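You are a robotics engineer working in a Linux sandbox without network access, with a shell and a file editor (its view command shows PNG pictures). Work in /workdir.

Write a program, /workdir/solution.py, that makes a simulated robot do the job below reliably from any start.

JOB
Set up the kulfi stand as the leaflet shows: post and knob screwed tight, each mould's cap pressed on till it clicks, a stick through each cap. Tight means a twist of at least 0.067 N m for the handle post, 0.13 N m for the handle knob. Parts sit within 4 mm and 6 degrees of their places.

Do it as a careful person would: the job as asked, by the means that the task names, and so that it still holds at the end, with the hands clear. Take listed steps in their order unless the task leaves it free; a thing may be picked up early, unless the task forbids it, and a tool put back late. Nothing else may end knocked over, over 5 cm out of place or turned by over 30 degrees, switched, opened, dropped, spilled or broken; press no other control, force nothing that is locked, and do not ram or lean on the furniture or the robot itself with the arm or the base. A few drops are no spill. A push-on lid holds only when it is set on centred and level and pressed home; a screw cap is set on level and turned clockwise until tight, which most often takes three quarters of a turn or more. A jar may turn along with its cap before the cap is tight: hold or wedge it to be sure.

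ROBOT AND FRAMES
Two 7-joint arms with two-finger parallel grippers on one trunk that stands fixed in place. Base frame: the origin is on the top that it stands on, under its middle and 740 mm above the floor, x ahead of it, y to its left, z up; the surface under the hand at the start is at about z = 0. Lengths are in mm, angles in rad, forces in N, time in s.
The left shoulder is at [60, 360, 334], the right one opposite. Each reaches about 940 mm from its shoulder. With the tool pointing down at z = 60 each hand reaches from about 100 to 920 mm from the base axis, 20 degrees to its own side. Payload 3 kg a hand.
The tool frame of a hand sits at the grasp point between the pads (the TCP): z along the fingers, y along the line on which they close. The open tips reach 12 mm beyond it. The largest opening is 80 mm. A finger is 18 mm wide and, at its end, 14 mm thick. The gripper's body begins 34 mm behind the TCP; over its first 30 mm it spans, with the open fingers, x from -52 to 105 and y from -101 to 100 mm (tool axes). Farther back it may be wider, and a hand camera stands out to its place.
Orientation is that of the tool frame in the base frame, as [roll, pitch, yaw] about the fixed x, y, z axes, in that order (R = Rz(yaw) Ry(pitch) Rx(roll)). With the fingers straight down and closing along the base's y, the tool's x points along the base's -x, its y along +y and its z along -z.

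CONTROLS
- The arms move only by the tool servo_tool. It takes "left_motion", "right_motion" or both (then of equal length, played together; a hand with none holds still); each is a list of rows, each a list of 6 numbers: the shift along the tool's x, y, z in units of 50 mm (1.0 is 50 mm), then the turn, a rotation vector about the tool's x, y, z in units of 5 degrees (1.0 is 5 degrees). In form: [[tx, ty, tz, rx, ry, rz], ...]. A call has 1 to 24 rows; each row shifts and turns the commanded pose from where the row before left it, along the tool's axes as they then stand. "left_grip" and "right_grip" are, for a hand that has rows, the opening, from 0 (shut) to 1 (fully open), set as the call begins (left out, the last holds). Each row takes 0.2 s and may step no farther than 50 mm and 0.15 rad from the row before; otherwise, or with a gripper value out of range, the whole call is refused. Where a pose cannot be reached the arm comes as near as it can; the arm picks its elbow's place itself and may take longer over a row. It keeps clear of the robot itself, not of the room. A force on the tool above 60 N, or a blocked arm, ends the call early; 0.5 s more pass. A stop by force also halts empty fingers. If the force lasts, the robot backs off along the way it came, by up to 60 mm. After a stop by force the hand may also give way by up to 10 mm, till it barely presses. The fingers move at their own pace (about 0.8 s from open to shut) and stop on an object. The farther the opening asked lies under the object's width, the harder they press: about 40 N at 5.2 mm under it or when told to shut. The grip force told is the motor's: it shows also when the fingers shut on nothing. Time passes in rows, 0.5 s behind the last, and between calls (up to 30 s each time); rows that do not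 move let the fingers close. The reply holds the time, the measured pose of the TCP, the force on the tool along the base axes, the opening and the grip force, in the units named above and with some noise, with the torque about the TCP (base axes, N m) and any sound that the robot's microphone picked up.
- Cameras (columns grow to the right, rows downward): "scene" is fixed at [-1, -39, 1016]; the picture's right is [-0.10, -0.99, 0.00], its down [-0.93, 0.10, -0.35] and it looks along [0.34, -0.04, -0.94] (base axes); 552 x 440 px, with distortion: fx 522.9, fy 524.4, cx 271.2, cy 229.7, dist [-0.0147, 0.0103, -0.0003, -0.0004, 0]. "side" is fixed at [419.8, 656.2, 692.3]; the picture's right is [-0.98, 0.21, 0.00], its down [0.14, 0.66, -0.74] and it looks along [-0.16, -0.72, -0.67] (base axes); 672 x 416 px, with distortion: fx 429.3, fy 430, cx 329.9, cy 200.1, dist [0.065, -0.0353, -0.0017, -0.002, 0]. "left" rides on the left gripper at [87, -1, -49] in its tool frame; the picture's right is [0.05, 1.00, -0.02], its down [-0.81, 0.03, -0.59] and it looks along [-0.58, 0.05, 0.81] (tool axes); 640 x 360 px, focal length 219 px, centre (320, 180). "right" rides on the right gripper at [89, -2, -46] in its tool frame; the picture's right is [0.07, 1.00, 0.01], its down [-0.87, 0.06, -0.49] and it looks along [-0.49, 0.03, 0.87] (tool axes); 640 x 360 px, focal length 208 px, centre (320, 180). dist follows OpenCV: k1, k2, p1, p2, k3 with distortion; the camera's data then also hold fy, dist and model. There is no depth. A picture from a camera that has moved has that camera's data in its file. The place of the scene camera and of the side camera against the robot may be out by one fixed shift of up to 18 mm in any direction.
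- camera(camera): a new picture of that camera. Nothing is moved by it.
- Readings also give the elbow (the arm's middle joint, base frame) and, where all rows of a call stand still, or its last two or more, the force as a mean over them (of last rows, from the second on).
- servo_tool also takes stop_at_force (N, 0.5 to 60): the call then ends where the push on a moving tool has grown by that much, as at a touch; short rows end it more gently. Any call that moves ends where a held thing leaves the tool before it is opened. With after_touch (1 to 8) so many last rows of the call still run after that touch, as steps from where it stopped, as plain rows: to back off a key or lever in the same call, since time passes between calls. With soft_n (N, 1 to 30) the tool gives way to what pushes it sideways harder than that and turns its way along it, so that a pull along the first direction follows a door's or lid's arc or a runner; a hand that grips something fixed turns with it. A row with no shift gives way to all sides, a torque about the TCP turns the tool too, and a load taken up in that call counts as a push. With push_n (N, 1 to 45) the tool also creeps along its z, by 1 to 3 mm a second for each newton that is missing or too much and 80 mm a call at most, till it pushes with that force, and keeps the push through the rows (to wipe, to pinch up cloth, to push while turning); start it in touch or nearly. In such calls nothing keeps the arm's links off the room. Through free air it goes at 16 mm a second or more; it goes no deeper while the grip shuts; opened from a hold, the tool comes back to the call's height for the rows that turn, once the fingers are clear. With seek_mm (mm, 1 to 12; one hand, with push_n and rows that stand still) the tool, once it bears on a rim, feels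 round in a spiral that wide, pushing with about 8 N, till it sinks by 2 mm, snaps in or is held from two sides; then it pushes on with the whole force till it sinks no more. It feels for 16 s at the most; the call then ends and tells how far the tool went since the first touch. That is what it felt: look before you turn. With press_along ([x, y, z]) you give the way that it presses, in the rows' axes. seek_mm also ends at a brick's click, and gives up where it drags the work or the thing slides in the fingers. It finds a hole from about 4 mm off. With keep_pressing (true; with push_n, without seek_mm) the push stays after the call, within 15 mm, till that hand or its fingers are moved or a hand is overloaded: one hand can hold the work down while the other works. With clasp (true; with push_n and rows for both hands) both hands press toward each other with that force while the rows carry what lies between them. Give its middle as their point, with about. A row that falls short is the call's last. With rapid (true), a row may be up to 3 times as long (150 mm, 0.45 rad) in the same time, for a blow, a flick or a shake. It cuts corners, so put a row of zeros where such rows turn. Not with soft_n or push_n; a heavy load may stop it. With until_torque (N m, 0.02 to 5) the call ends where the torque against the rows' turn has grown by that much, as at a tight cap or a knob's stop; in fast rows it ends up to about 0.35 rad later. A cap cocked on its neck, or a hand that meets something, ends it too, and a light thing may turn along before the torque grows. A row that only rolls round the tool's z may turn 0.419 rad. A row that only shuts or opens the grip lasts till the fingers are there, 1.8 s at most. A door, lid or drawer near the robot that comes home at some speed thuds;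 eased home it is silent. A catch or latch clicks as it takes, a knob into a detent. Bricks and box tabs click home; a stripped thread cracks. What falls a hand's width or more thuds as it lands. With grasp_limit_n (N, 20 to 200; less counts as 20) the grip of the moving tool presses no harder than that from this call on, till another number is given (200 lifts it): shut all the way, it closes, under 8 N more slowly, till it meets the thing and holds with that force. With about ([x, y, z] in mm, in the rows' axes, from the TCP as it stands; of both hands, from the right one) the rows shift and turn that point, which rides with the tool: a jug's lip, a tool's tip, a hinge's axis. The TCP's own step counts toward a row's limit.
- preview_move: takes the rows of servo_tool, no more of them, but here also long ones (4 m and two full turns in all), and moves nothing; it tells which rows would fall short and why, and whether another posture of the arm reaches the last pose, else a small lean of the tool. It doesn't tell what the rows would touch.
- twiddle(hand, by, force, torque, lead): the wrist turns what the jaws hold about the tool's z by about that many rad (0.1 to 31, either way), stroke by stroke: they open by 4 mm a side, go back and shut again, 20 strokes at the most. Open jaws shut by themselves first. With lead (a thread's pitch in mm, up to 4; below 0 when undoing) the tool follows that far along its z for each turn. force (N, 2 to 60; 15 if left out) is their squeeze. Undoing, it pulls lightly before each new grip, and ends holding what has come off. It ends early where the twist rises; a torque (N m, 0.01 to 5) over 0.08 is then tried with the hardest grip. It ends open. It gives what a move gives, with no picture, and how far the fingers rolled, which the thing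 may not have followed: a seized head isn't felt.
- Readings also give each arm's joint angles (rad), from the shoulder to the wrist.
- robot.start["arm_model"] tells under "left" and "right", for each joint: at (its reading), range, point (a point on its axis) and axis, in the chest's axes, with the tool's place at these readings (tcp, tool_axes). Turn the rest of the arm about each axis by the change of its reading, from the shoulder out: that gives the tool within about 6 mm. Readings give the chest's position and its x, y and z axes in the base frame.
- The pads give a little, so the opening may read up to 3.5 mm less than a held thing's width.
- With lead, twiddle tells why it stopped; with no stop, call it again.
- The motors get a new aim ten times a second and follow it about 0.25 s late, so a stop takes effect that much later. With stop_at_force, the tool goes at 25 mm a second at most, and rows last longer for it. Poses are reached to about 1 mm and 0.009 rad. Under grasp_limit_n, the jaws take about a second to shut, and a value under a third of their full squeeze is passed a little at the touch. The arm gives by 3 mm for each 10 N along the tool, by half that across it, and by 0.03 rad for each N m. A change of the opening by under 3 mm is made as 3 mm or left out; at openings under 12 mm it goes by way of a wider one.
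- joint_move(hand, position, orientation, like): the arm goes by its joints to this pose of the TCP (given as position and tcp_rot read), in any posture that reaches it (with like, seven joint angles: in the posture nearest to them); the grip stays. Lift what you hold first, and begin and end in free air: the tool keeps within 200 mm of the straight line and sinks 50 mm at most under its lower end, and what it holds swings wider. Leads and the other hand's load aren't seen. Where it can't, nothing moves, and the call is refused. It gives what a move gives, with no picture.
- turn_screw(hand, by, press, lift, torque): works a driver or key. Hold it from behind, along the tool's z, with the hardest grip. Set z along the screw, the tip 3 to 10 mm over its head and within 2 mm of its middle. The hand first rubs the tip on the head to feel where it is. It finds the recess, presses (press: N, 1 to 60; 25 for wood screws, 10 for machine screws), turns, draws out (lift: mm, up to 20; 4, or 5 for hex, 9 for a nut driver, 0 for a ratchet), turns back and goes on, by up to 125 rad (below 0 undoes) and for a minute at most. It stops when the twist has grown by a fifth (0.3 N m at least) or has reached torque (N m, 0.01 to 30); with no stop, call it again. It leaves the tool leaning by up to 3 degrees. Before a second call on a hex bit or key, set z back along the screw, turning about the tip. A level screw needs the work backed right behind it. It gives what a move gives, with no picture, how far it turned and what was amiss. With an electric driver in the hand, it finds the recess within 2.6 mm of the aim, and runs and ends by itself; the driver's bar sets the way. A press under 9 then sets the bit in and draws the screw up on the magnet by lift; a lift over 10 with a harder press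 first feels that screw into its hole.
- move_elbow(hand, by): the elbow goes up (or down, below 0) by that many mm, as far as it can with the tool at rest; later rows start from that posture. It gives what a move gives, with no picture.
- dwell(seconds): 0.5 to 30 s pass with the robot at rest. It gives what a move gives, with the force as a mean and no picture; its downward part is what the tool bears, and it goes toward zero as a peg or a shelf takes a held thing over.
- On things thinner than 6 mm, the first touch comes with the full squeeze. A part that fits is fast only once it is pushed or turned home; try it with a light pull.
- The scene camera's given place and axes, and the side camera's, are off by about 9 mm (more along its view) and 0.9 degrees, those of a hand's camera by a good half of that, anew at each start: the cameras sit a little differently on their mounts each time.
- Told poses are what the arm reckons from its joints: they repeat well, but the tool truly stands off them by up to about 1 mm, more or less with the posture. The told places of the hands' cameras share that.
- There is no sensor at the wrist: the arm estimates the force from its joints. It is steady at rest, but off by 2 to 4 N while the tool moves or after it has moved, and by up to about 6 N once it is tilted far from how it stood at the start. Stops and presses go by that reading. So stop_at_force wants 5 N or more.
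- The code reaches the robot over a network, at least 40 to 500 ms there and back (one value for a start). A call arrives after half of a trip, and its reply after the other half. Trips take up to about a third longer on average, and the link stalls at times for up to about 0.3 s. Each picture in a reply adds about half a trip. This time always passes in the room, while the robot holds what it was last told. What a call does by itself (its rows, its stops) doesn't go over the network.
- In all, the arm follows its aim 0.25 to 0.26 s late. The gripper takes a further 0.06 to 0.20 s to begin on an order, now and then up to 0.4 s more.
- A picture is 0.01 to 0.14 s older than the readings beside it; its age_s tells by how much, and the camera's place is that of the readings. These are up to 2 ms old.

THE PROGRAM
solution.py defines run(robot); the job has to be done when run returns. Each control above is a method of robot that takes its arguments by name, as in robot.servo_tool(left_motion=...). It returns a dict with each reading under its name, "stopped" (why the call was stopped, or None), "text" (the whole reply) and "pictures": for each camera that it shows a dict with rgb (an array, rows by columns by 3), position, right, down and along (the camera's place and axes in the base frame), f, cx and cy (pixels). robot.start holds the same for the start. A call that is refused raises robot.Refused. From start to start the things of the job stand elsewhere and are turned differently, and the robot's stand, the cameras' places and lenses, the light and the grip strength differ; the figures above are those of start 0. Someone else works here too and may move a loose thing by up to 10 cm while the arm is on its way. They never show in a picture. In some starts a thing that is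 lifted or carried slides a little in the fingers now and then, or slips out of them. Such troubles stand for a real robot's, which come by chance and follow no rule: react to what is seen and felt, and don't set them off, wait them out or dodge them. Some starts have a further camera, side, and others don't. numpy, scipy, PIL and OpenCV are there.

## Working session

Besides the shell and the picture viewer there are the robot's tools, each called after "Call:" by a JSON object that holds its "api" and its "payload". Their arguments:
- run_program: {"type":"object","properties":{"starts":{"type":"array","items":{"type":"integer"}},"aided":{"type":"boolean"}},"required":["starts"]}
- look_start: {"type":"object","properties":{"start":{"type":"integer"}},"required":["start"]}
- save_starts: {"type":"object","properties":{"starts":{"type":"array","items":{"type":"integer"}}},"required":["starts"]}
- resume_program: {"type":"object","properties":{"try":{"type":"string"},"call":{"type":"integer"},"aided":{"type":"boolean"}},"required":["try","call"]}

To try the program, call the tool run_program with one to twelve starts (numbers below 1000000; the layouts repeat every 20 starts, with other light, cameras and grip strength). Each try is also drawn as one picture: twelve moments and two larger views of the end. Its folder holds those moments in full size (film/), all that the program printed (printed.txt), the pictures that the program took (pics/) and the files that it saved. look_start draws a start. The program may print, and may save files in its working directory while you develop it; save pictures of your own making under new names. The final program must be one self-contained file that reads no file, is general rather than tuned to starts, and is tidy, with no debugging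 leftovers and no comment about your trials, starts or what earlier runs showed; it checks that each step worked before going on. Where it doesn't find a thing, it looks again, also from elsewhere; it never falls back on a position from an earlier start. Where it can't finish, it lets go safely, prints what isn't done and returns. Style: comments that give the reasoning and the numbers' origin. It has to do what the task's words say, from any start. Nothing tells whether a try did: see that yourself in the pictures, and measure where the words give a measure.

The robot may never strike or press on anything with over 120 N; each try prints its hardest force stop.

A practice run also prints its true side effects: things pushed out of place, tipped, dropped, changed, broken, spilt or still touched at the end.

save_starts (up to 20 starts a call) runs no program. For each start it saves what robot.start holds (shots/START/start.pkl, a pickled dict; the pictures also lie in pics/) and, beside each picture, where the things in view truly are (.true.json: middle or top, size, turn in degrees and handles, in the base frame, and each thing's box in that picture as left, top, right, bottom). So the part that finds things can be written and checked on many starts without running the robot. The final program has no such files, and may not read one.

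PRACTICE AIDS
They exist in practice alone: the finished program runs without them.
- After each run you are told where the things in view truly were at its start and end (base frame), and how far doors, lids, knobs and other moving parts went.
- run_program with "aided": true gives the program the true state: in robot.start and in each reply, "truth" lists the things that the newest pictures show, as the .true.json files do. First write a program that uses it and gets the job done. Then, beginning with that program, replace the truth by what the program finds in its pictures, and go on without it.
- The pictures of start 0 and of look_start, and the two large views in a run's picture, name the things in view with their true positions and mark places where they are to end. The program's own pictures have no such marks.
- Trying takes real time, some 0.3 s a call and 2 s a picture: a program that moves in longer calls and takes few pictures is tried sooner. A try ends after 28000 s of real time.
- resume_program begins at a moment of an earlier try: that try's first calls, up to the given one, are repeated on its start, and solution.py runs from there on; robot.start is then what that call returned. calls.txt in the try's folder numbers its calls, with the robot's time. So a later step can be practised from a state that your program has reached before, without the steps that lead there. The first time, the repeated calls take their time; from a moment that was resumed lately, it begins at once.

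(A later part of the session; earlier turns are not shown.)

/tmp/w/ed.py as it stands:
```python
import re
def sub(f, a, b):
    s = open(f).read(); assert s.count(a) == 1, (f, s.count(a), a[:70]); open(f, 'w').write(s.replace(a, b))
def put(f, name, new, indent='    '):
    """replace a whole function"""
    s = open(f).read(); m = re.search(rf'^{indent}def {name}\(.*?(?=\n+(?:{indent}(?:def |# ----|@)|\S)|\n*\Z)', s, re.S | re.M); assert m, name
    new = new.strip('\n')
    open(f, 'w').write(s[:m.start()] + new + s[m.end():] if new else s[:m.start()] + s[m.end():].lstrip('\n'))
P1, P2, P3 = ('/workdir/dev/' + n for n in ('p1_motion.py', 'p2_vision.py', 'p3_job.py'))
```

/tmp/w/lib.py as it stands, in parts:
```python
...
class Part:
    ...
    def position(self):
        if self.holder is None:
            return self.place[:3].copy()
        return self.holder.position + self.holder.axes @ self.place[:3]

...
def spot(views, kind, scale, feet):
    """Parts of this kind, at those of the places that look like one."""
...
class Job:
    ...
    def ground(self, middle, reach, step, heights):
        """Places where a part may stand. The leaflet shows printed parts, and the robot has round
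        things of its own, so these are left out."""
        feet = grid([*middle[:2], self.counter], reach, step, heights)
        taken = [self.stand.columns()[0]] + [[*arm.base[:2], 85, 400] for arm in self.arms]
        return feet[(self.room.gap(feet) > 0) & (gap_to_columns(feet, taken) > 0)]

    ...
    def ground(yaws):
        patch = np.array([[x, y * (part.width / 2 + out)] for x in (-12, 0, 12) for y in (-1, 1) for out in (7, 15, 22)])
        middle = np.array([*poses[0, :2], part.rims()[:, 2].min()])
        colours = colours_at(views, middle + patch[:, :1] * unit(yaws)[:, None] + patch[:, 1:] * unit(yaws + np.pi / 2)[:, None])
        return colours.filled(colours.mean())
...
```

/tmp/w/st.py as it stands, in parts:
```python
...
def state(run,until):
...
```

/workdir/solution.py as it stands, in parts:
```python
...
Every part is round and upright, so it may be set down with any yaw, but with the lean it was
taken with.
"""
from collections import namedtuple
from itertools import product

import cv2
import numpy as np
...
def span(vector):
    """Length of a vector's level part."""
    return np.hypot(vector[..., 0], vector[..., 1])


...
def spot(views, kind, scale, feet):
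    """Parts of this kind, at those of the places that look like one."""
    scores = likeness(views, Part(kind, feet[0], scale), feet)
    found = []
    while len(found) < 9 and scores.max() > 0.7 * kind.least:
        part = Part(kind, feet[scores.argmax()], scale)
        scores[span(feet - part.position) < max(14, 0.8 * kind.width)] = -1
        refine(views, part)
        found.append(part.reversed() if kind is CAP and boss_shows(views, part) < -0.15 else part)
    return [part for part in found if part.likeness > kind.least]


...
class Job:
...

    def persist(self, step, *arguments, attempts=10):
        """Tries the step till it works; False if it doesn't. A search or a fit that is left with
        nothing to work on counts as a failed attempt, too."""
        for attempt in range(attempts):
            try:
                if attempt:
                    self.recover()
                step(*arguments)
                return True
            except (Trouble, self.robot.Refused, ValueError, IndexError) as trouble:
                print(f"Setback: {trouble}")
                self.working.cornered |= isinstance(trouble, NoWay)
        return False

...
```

```bash
cd /workdir/runs; for d in 052_*; do echo $d snaps $(grep -c "heard: snap" $d/log.txt) $(grep "heard:" $d/log.txt | grep -v snap | awk '{print $NF}' | sort | uniq -c | tr '\n' ' ') $(tail -1 $d/log.txt); done; grep -v "robot says no" 052_start2026/log.txt | grep -B7 -A3 "fell short" | cut -c1-210
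```

```text
052_start2004 snaps 6 [1422 2003s] END real 2667 cpu 235 pics 237
052_start2006 snaps 6 [1256 1750s] END real 2416 cpu 201 pics 209
052_start2010 snaps 6 [1187 1828s] END real 2384 cpu 174 pics 199
052_start2012 snaps 6 [1234 1740s] END real 2401 cpu 196 pics 221
052_start2013 snaps 6 1 thud [1531 2140s] END real 2889 cpu 305 pics 257
052_start2014 snaps 6 [1250 2204s] END real 2900 cpu 175 pics 206
052_start2015 snaps 6 [1413 2176s] END real 2983 cpu 265 pics 223
052_start2016 snaps 6 [1245 1724s] END real 2380 cpu 183 pics 209
052_start2017 snaps 6 1 thud [1664 2131s] END real 2995 cpu 253 pics 273
052_start2018 snaps 6 [1267 2165s] END real 2711 cpu 201 pics 218
052_start2019 snaps 6 2 thud [1352 1795s] END real 2454 cpu 227 pics 235
052_start2026 snaps 6 [1451 2058s] END real 2838 cpu 231 pics 230
[1094 1609s] < choose_part stick = (left,False,stick[447.   -70.83  -2.78])
[1106 1627s] < survey left [447.   -70.83  58.39] = 3 stick (460,-145,-3:0.96) (454,-108,-3:0.94) (467,-182,-3:0.92) (434,3,-3:0.87) (447,-71,-3:0.86) (441,-34,-3:0.84)
[1106 1627s] < nearest stick [447.   -70.83  58.39] = [447.35 -70.69  -2.78   0.     0.     0.  ] 0.86 
[1114 1627s] < choose_grasp left False stick[447.35 -70.69  -2.78] (V,V,V) = [447.35 -70.69 110.14  -1.05   0.45] 
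[1122 1641s] > seize left stick[447.2  -70.66  -2.78] [447.2  -70.66 110.14  -1.05   0.45]
[1124 1644s] < seize left stick[447.2  -70.66  -2.78] [447.2  -70.66 110.14  -1.05   0.45] = [446.6  -70.6  109.9   -1.04   0.45] open 5.5 upright 0.45
[1125 1646s] < take stick = open 5.5 w 5.6 held [-49.13   0.   101.4    0.     0.     0.  ]
[1126 1647s] !! TROUBLE the left arm fell short in bring/get_clear/rise/_checked_play/play
[1126 1647s] > recover
[1128 1648s] < retreat [ 0.83  0.5   0.05  1.66 -0.1   1.42 -0.13] [446.9  -71.1  201.4   -1.04   0.45]  = left 5 [410.3  -34.77 206.05  -1.05   0.33] crowd [-0.]
[1130 1651s]    joints off left [410.3  -34.77 206.05  -1.05   0.33] [ 0.81  0.27  0.06  2.   -0.08  1.2  -0.14] [ 1.34  0.31 -0.5   2.    0.08  1.19 -0.26]
--
[1157 1686s] < search stick = None None
[1157 1686s] < search stick = None None
[1157 1686s] < choose_part stick = (left,False,stick[ 453.81 -107.68   -2.78])
[1174 1704s] < survey left [ 453.81 -107.68   58.39] = 3 stick (460,-145,-3:0.94) (467,-182,-3:0.92) (453,-108,-3:0.89) (441,-34,-3:0.87) (434,3,-3:0.83)
[1174 1704s] < nearest stick [ 453.81 -107.68   58.39] = [ 453.33 -107.7    -2.78    0.      0.      0.  ] 0.89 
[1176 1704s] < choose_grasp left False stick[ 453.33 -107.7    -2.78] (V,V,V) = [ 453.33 -107.7   110.14   -0.92    0.45] 
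[1184 1718s] > seize left stick[ 453.69 -107.6    -2.78] [ 453.69 -107.6   110.14   -0.92    0.45]
[1185 1720s] !! TROUBLE the left arm fell short in seize/_felt/feel/_checked_play/play
[1185 1720s] > recover
[1188 1723s] < retreat [ 0.93  0.68 -0.07  1.52  0.03  1.4  -0.06] [ 453.7  -107.6   147.9    -0.91    0.45]  = left 7 [391.85 -66.79 210.49  -0.9    0.3 ] crowd [-0.]
[1190 1726s] < way_out [ 0.97  0.29 -0.06  1.97  0.02  1.18  0.  ]  169.96 = left 2
--
[1191 1728s] < choose_part stick = (left,False,stick[ 453.69 -107.6    -2.78])
[1208 1746s] < survey left [ 453.69 -107.6    58.39] = 3 stick (460,-145,-3:0.95) (467,-182,-3:0.93) (454,-108,-3:0.90) (441,-34,-3:0.86) (434,3,-3:0.84)
[1208 1746s] < nearest stick [ 453.69 -107.6    58.39] = [ 453.78 -107.99   -2.78    0.      0.      0.  ] 0.90 
[1210 1746s] < choose_grasp left False stick[ 453.78 -107.99   -2.78] (V,V,V) = [ 453.78 -107.99  110.14   -1.83    0.45] 
[1217 1755s] > seize left stick[ 453.98 -107.97   -2.78] [ 453.98 -107.97  110.14   -1.83    0.45]
[1219 1758s] < seize left stick[ 453.98 -107.97   -2.78] [ 453.98 -107.97  110.14   -1.83    0.45] = [ 453.5  -108.1   110.3    -1.84    0.45] open 5.5 upright 0.45
[1220 1760s] < take stick = open 5.5 w 5.6 held [-49.17   0.   101.83   0.     0.     0.  ]
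[1221 1761s] !! TROUBLE the left arm fell short in bring/get_clear/rise/_checked_play/play
[1221 1761s] > recover
[1223 1762s] < retreat [ 1.01  0.43 -0.04  1.64 -0.33  1.39 -0.76] [ 453.5  -107.6   261.7    -1.84    0.45]  = left 5 [406.8  -87.96 216.96  -1.92   0.52] crowd [-0.]
[1225 1765s] < way_out [ 1.06  0.37 -0.02  1.85 -0.41  1.29 -0.69]  280.03 = left 2
--
[1260 1812s] REFUSED joint_move it found no way there; nothing moved
[1264 1817s] < survey left [434.32   2.89  58.39] = 3 stick (440,-33,-3:0.97) (466,-180,-3:0.87) (460,-144,-3:0.86) (467,-182,-3:0.85)
[1264 1817s] < nearest stick [434.32   2.89  58.39] = [440.38 -33.17  -2.78   0.     0.     0.  ] 0.97 
[1268 1817s] < choose_grasp left False stick[440.38 -33.17  -2.78] (V,V,V) = [440.38 -33.17 110.14  -0.79   0.45] 
[1275 1827s] > seize left stick[440.27 -33.23  -2.78] [440.27 -33.23 110.14  -0.79   0.45]
[1277 1830s] < seize left stick[440.27 -33.23  -2.78] [440.27 -33.23 110.14  -0.79   0.45] = [441.   -32.7  111.2   -0.78   0.45] open 5.5 upright 0.45
[1278 1832s] < take stick = open 5.5 w 5.6 held [-49.14  -0.   102.84   0.     0.     0.  ]
[1279 1833s] !! TROUBLE the left arm fell short in bring/get_clear/rise/_checked_play/play
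[1279 1833s] > recover
[1281 1834s] < retreat [ 0.62  0.38  0.2   1.78 -0.06  1.43  0.07] [440.4  -33.2  229.1   -0.78   0.45]  = left 3 [417.12 -23.28 232.17  -0.78   0.36] crowd [-0.]
[1283 1836s] < way_out [ 0.61  0.26  0.22  1.96 -0.04  1.29  0.07]  280.93 = left 2
```

```bash
cd /workdir/runs; grep -v "robot says no\|stopped: \|survey\|retreat\|search" 052_start2017/log.txt | awk '/left the tool/{f=1} f{print; if(/taken anew/) exit}' | cut -c1-210
```

```text
[572 780s] !! TROUBLE stopped in row 11 (left hand): the held thing left the tool; the commanded pose is now the measured one in bring/travel/_checked_play/play
[572 780s] > recover
[575 783s] > add mould
[584 792s] < note_fallen mould (V,V,V) [414.4 109.1   0. ] 200 = [432.7  103.88  19.79] ax [ 0.35 -0.93 -0.09] l 0.79 F 
[593 804s] < note_fallen mould (V,V,V) [432.7  103.88  19.79] 60 = [432.62 104.    19.16] ax [ 0.35 -0.93 -0.08] l 0.81 F 
[593 804s] < choose_part mould = (left,True,mould[417.09 145.63  22.69])
[602 817s] < note_fallen mould (V,V,V) [432.62 104.    19.16] 60 = [432.8  103.77  19.47] ax [ 0.35 -0.93 -0.08] l 0.81 F 
[602 817s] < nearest mould [432.62 104.    19.16] = [417.31 145.43  22.94  -0.01   0.02  -0.  ] 0.81 
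[606 817s] < way_out [-0.72  1.28  1.62  2.15 -1.16  1.57  0.85]  190.43 = left 4
[607 817s] < choose_grasp left True mould[417.31 145.43  22.94] (V,V,V) = [445.73  68.98  16.58  -0.51   0.1 ] ROLLED [-0.72  1.28  1.62  2.15 -1.16  1.57  0.85]
[618 840s] < swing [-0.72  1.28  1.62  2.15 -1.16  1.57  0.85] = True [-0.72  1.24  1.61  2.16 -1.15  1.54  0.84]
[624 845s] > seize left mould[417.51 145.47  20.67] [445.82  68.92  15.29  -0.51   0.1 ]
[626 849s] !! TROUBLE the grip missed a mould in seize
[626 849s] > recover
[632 858s] < way_out [-0.68  1.26  1.59  2.09 -1.03  1.58  1.03]  190.43 = left 3
[638 866s] < swing [-0.   -0.1   0.    2.54  0.    0.7   0.75] = True [-0.01 -0.1   0.01  2.54  0.    0.7   0.75]
[638 866s] > add mould
[638 866s] < choose_part mould = (right,True,mould[417.51 145.47  20.67])
[650 884s] < note_fallen mould (V,V,V) [432.88 103.71  18.18] 60 = [405.93  76.07  13.62] ax [ 0.77 -0.6   0.2 ] l 0.74 F 
[650 884s] < nearest mould [432.88 103.71  18.18] = [371.41 102.86   4.83   0.01   0.02  -0.01] 0.74 
[655 884s] < way_out [-0.12  0.67  1.05  1.84 -0.34  1.26  0.89]  190.43 = right 3
[657 884s] < choose_grasp right True mould[371.41 102.86   4.83] (V,V,V) = [434.77  53.7   20.96  -0.19   0.45] ROLLED [-0.12  0.67  1.05  1.84 -0.34  1.26  0.89]
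[664 905s] < swing [-0.12  0.67  1.05  1.84 -0.34  1.26  0.89] = True [-0.09  0.64  1.01  1.85 -0.3   1.25  0.87]
[668 909s] > seize right mould[371.9  103.23   4.  ] [434.6   53.54  21.05  -0.19   0.45]
[670 913s] < seize right mould[371.9  103.23   4.  ] [434.6   53.54  21.05  -0.19   0.45] = [435.1   53.6   20.6   -0.19   0.45] open 47.0 upright -0.87
[671 915s] < take mould = open 47.0 w 44.0 held [64.06 -0.   51.92  0.    0.    0.  ]
[675 919s] < way_out [-0.16  0.61  1.    1.9  -0.25  1.19  0.92]  269.89 = right 3
[680 925s] < swing [-0.12 -0.01  0.    2.16  0.29  1.41  0.52] = True [-0.34 -0.01  0.22  2.16  0.29  1.41  0.52]
[693 942s] < track_stand (V,V) = 0.18 [291.69  -1.06  -7.23  14.02] 
[707 963s] < bring right False = (5,[335.25 -48.15  84.13   3.8   -0.87]) held [64.06 -0.   51.92  0.    0.    0.  ]
[728 989s] !! TROUBLE a mould did not go in in add/place/insert
[728 989s] > recover
[730 992s] > add mould
[743 1012s] < track_stand (V,V) = 0.14 [291.59  -1.13  -7.23  14.01] 
[755 1031s] < bring right True = (5,[335.13 -48.23  84.13   3.8   -0.87]) held [64.06 -0.   51.92  0.    0.    0.  ]
[781 1065s] < track_stand (V,V) = 5.06 [293.67  -4.58  -7.23  13.06] 
[791 1073s] < track_stand (V,V,V) = 0.06 [293.7   -4.6   -7.23  13.03] 
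[791 1073s] < confirm mould right 5 = 0.10 off [-0.92  0.19 -0.14]  False
[791 1073s] !! TROUBLE a mould is not in its place in add
[791 1073s] > recover
[792 1074s] > add mould
[802 1083s] < note_fallen mould (V,V,V) [293.7   -4.6   -7.23] 200 = [328.17 -46.01  46.63] ax [0. 0. 1.] l 0.69  
[811 1095s] < note_fallen mould (V,V,V) [328.17 -46.01  46.63] 60 = 
[811 1095s] < choose_part mould = (right,False,mould[328.17 -46.01   2.06])
[820 1108s] < nearest mould [328.17 -46.01  46.63] = [328.17 -46.01   2.06   0.     0.     0.  ] 0.69 
[822 1108s] < choose_grasp right False mould[328.17 -46.01   2.06] (V,V,V) = [328.17 -46.01  83.31   3.27  -0.3 ] 
[827 1118s] !! TROUBLE a mould is no longer where it was in take
[827 1118s] > recover
[829 1121s] > add mould
[829 1121s] < choose_part mould = (left,False,mould[328.17 -46.01   2.06])
[845 1145s] < nearest mould [328.17 -46.01  46.63] = [328.17 -46.01   2.06   0.     0.     0.  ] 0.69 
[847 1145s] < choose_grasp left False mould[328.17 -46.01   2.06] (V,V,V) = [328.17 -46.01  83.31  -3.01  -0.3 ] 
[851 1154s] > seize left mould[328.17 -46.01   2.06] [328.17 -46.01  83.31  -3.01  -0.3 ]
[853 1158s] < seize left mould[328.17 -46.01   2.06] [328.17 -46.01  83.31  -3.01  -0.3 ] = [328.5  -45.9   83.9   -3.01  -0.3 ] open 43.9 upright -0.30
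[854 1159s] < take mould = open 43.9 w 44.0 held [23.86  0.   78.29  0.    0.    0.  ]
[863 1170s] < track_stand (V,V) = 0.54 [294.12  -4.5   -7.23  13.14] 
[871 1180s] < bring left False = (5,[339.95 -53.16  78.83  -3.93  -0.33]) held [22.34  0.09 73.88 -0.03  1.54  0.01]
[895 1208s] !! TROUBLE a mould did not go in in add/place/insert
[895 1208s] > recover
[897 1211s] > add mould
[905 1221s] < track_stand (V,V) = 0.32 [294.    -4.68  -7.23  13.05] 
[914 1232s] < bring left True = (5,[338.71 -52.29  77.07  -3.93  -0.31]) held [21.9   0.14 72.13 -0.05  0.48  0.02]
[936 1258s] !! TROUBLE a mould did not go in in add/place/insert
[936 1258s] > recover
[938 1261s] > add mould
[938 1261s] > set_upright left
[975 1316s] < set_upright left = [132.08  -9.31  69.48  -3.8   -0.3 ]
[975 1316s] !! TROUBLE a mould has to be taken anew in add/place
```

View /workdir/runs/052_start2017/film.png

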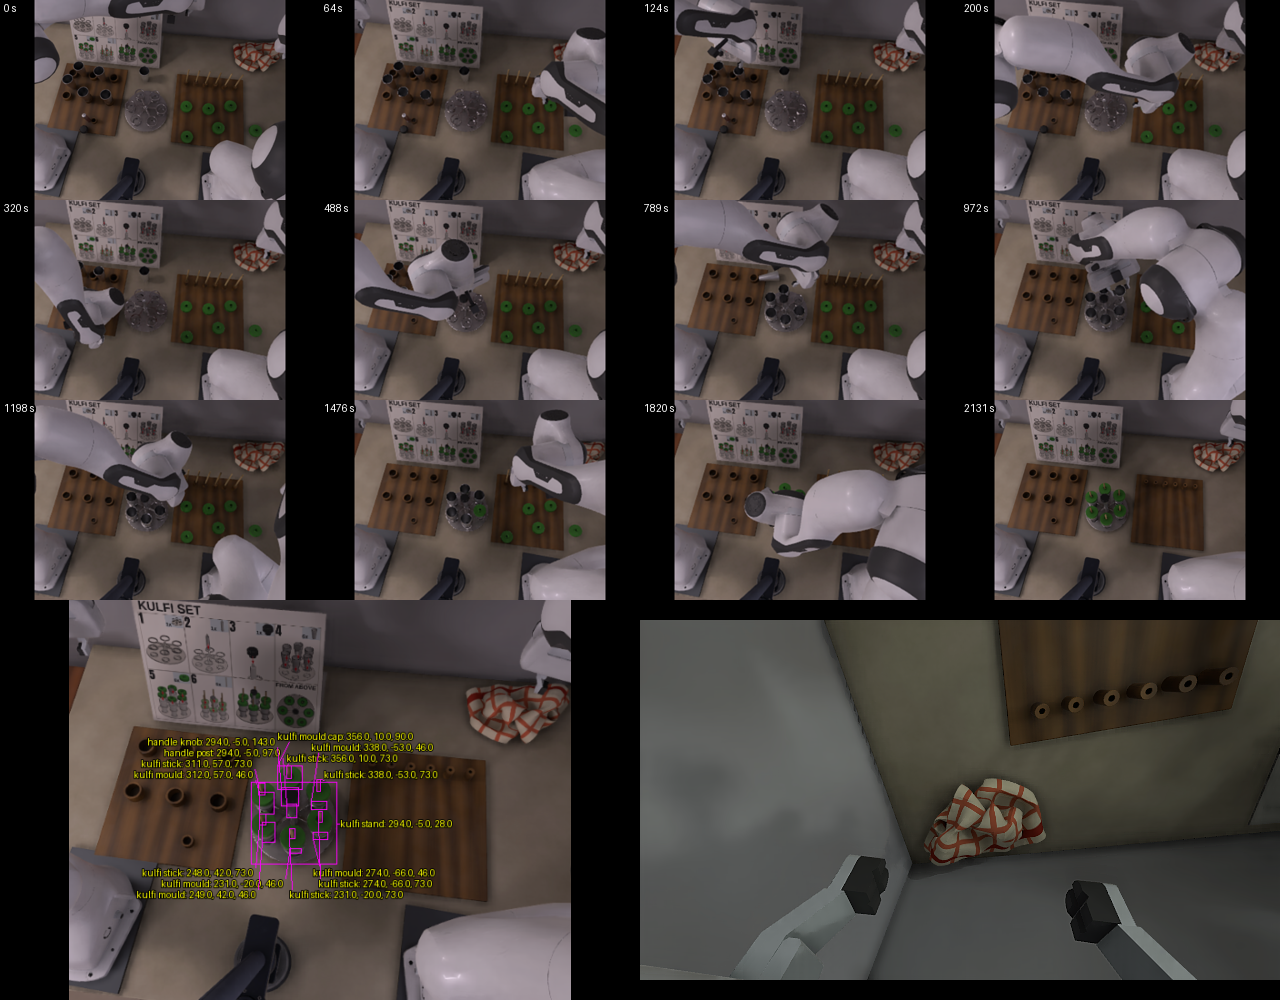

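```bash
cd /tmp/w; cat > e65.py <<'E'
from ed import *
sub(P2,'''    return [part for part in found if part.likeness > kind.least]
''','''    # Two places may have been drawn onto the same part.
    return [part for part in found if part.likeness > kind.least
            and not any(other.likeness > part.likeness and span(other.middle - part.middle) < 10 for other in found)]
''')
sub(P3,'attempts=10):','attempts=16):')
sub(P1,'''taken with.
"""''','''taken with.

Parts are found by their outlines in the hands' pictures, set in by touch, and looked at again.
The robot's figures come from its description. Sizes of the kit and the room were measured in
pictures, relative to the stand, whose place, height and scale the program finds for itself.
"""''')
E
python3 e65.py; /workdir/dev/build final; cd /workdir; grep -n -i "start[0-9 ]\|trial\|debug\|print(\|open(\|pickle\|truth\|earlier run\|layout" solution.py | cut -c1-170; awk 'length>135' solution.py | wc -l
```

```text
2012 /tmp/w/lib.py
78:    """Poses from start (left out) to end; a row may go 50 mm and 0.15 rad at most."""
81:    return start + way * np.arange(1, rows + 1)[:, None] / rows
725:        points, ahead = (silhouette(kind.profile, eye, (np.arange(count) + start) / count) for start in (0.5, 0.52))
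873:    start = (np.concatenate([array for array, _, _ in free]) - prior)[loose] / spread[loose]
1148:        start = self.robot.start["pictures"]
1462:        """For a rolled posture: the pose in the open to start from, the joint angles to swing through,
1723:            print("A cap was pressed with over 42 N, but no click was heard.")
1907:                print(f"Setback: {trouble}")
2010:        print("Not done:", ", ".join(job.undone))
0
```

```bash
cd /tmp/w; grep "survey" /workdir/runs/052_start2026/log.txt | tail -6 | cut -c1-200; cat > a.py <<'E'
from st import *
j=state('052_start2026',1265)
print([(p.position.round(),round(p.likeness,2)) for p in j.loose])
feet=j.ground(np.array([434.32,2.89,58.39]),230,2.5,(M.BOARD,))
print([(p.position.round(),round(p.likeness,2)) for p in M.spot(j.views,M.STICK,j.scale,feet)])
E
time python3 a.py
```

```text
[1208 1746s] < survey left [ 453.69 -107.6    58.39] = 3 stick (460,-145,-3:0.95) (467,-182,-3:0.93) (454,-108,-3:0.90) (441,-34,-3:0.86) (434,3,-3:0.84)
[1264 1817s] < survey left [434.32   2.89  58.39] = 3 stick (440,-33,-3:0.97) (466,-180,-3:0.87) (460,-144,-3:0.86) (467,-182,-3:0.85)
[1322 1888s] < survey right [ 467.2  -181.87   58.39] = 3 stick (468,-181,-3:0.94) (461,-144,-3:0.89)
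[1362 1942s] < survey right [433.74 -64.1   65.  ] = 3 stick (461,-144,-3:0.92) (434,4,-3:0.90)
[1371 1952s] < survey right [ 460.85 -143.76   58.39] = 3 stick (461,-144,-3:0.94) (434,4,-3:0.85)
[1410 2002s] < survey right [434.39   4.05  58.39] = 3 stick (434,4,-3:0.88)
Setback: the right hand can't get at a cap that way
Setback: the left arm fell short
Setback: the left arm fell short
Setback: the left arm fell short
[(array([440., -33.,  -3.]), np.float64(0.97)), (array([ 466., -180.,   -3.]), np.float64(0.87)), (array([ 460., -144.,   -3.]), np.float64(0.86)), (array([ 467., -182.,   -3.]), np.float64(0.85))]
[(array([ 460., -144.,   -3.]), np.float64(0.86)), (array([440., -33.,  -3.]), np.float64(0.97)), (array([434.,   4.,  -3.]), np.float64(0.85)), (array([ 466., -180.,   -3.]), np.float64(0.87))]
real	3m39.428s
user	3m40.611s
sys	0m4.784s
```

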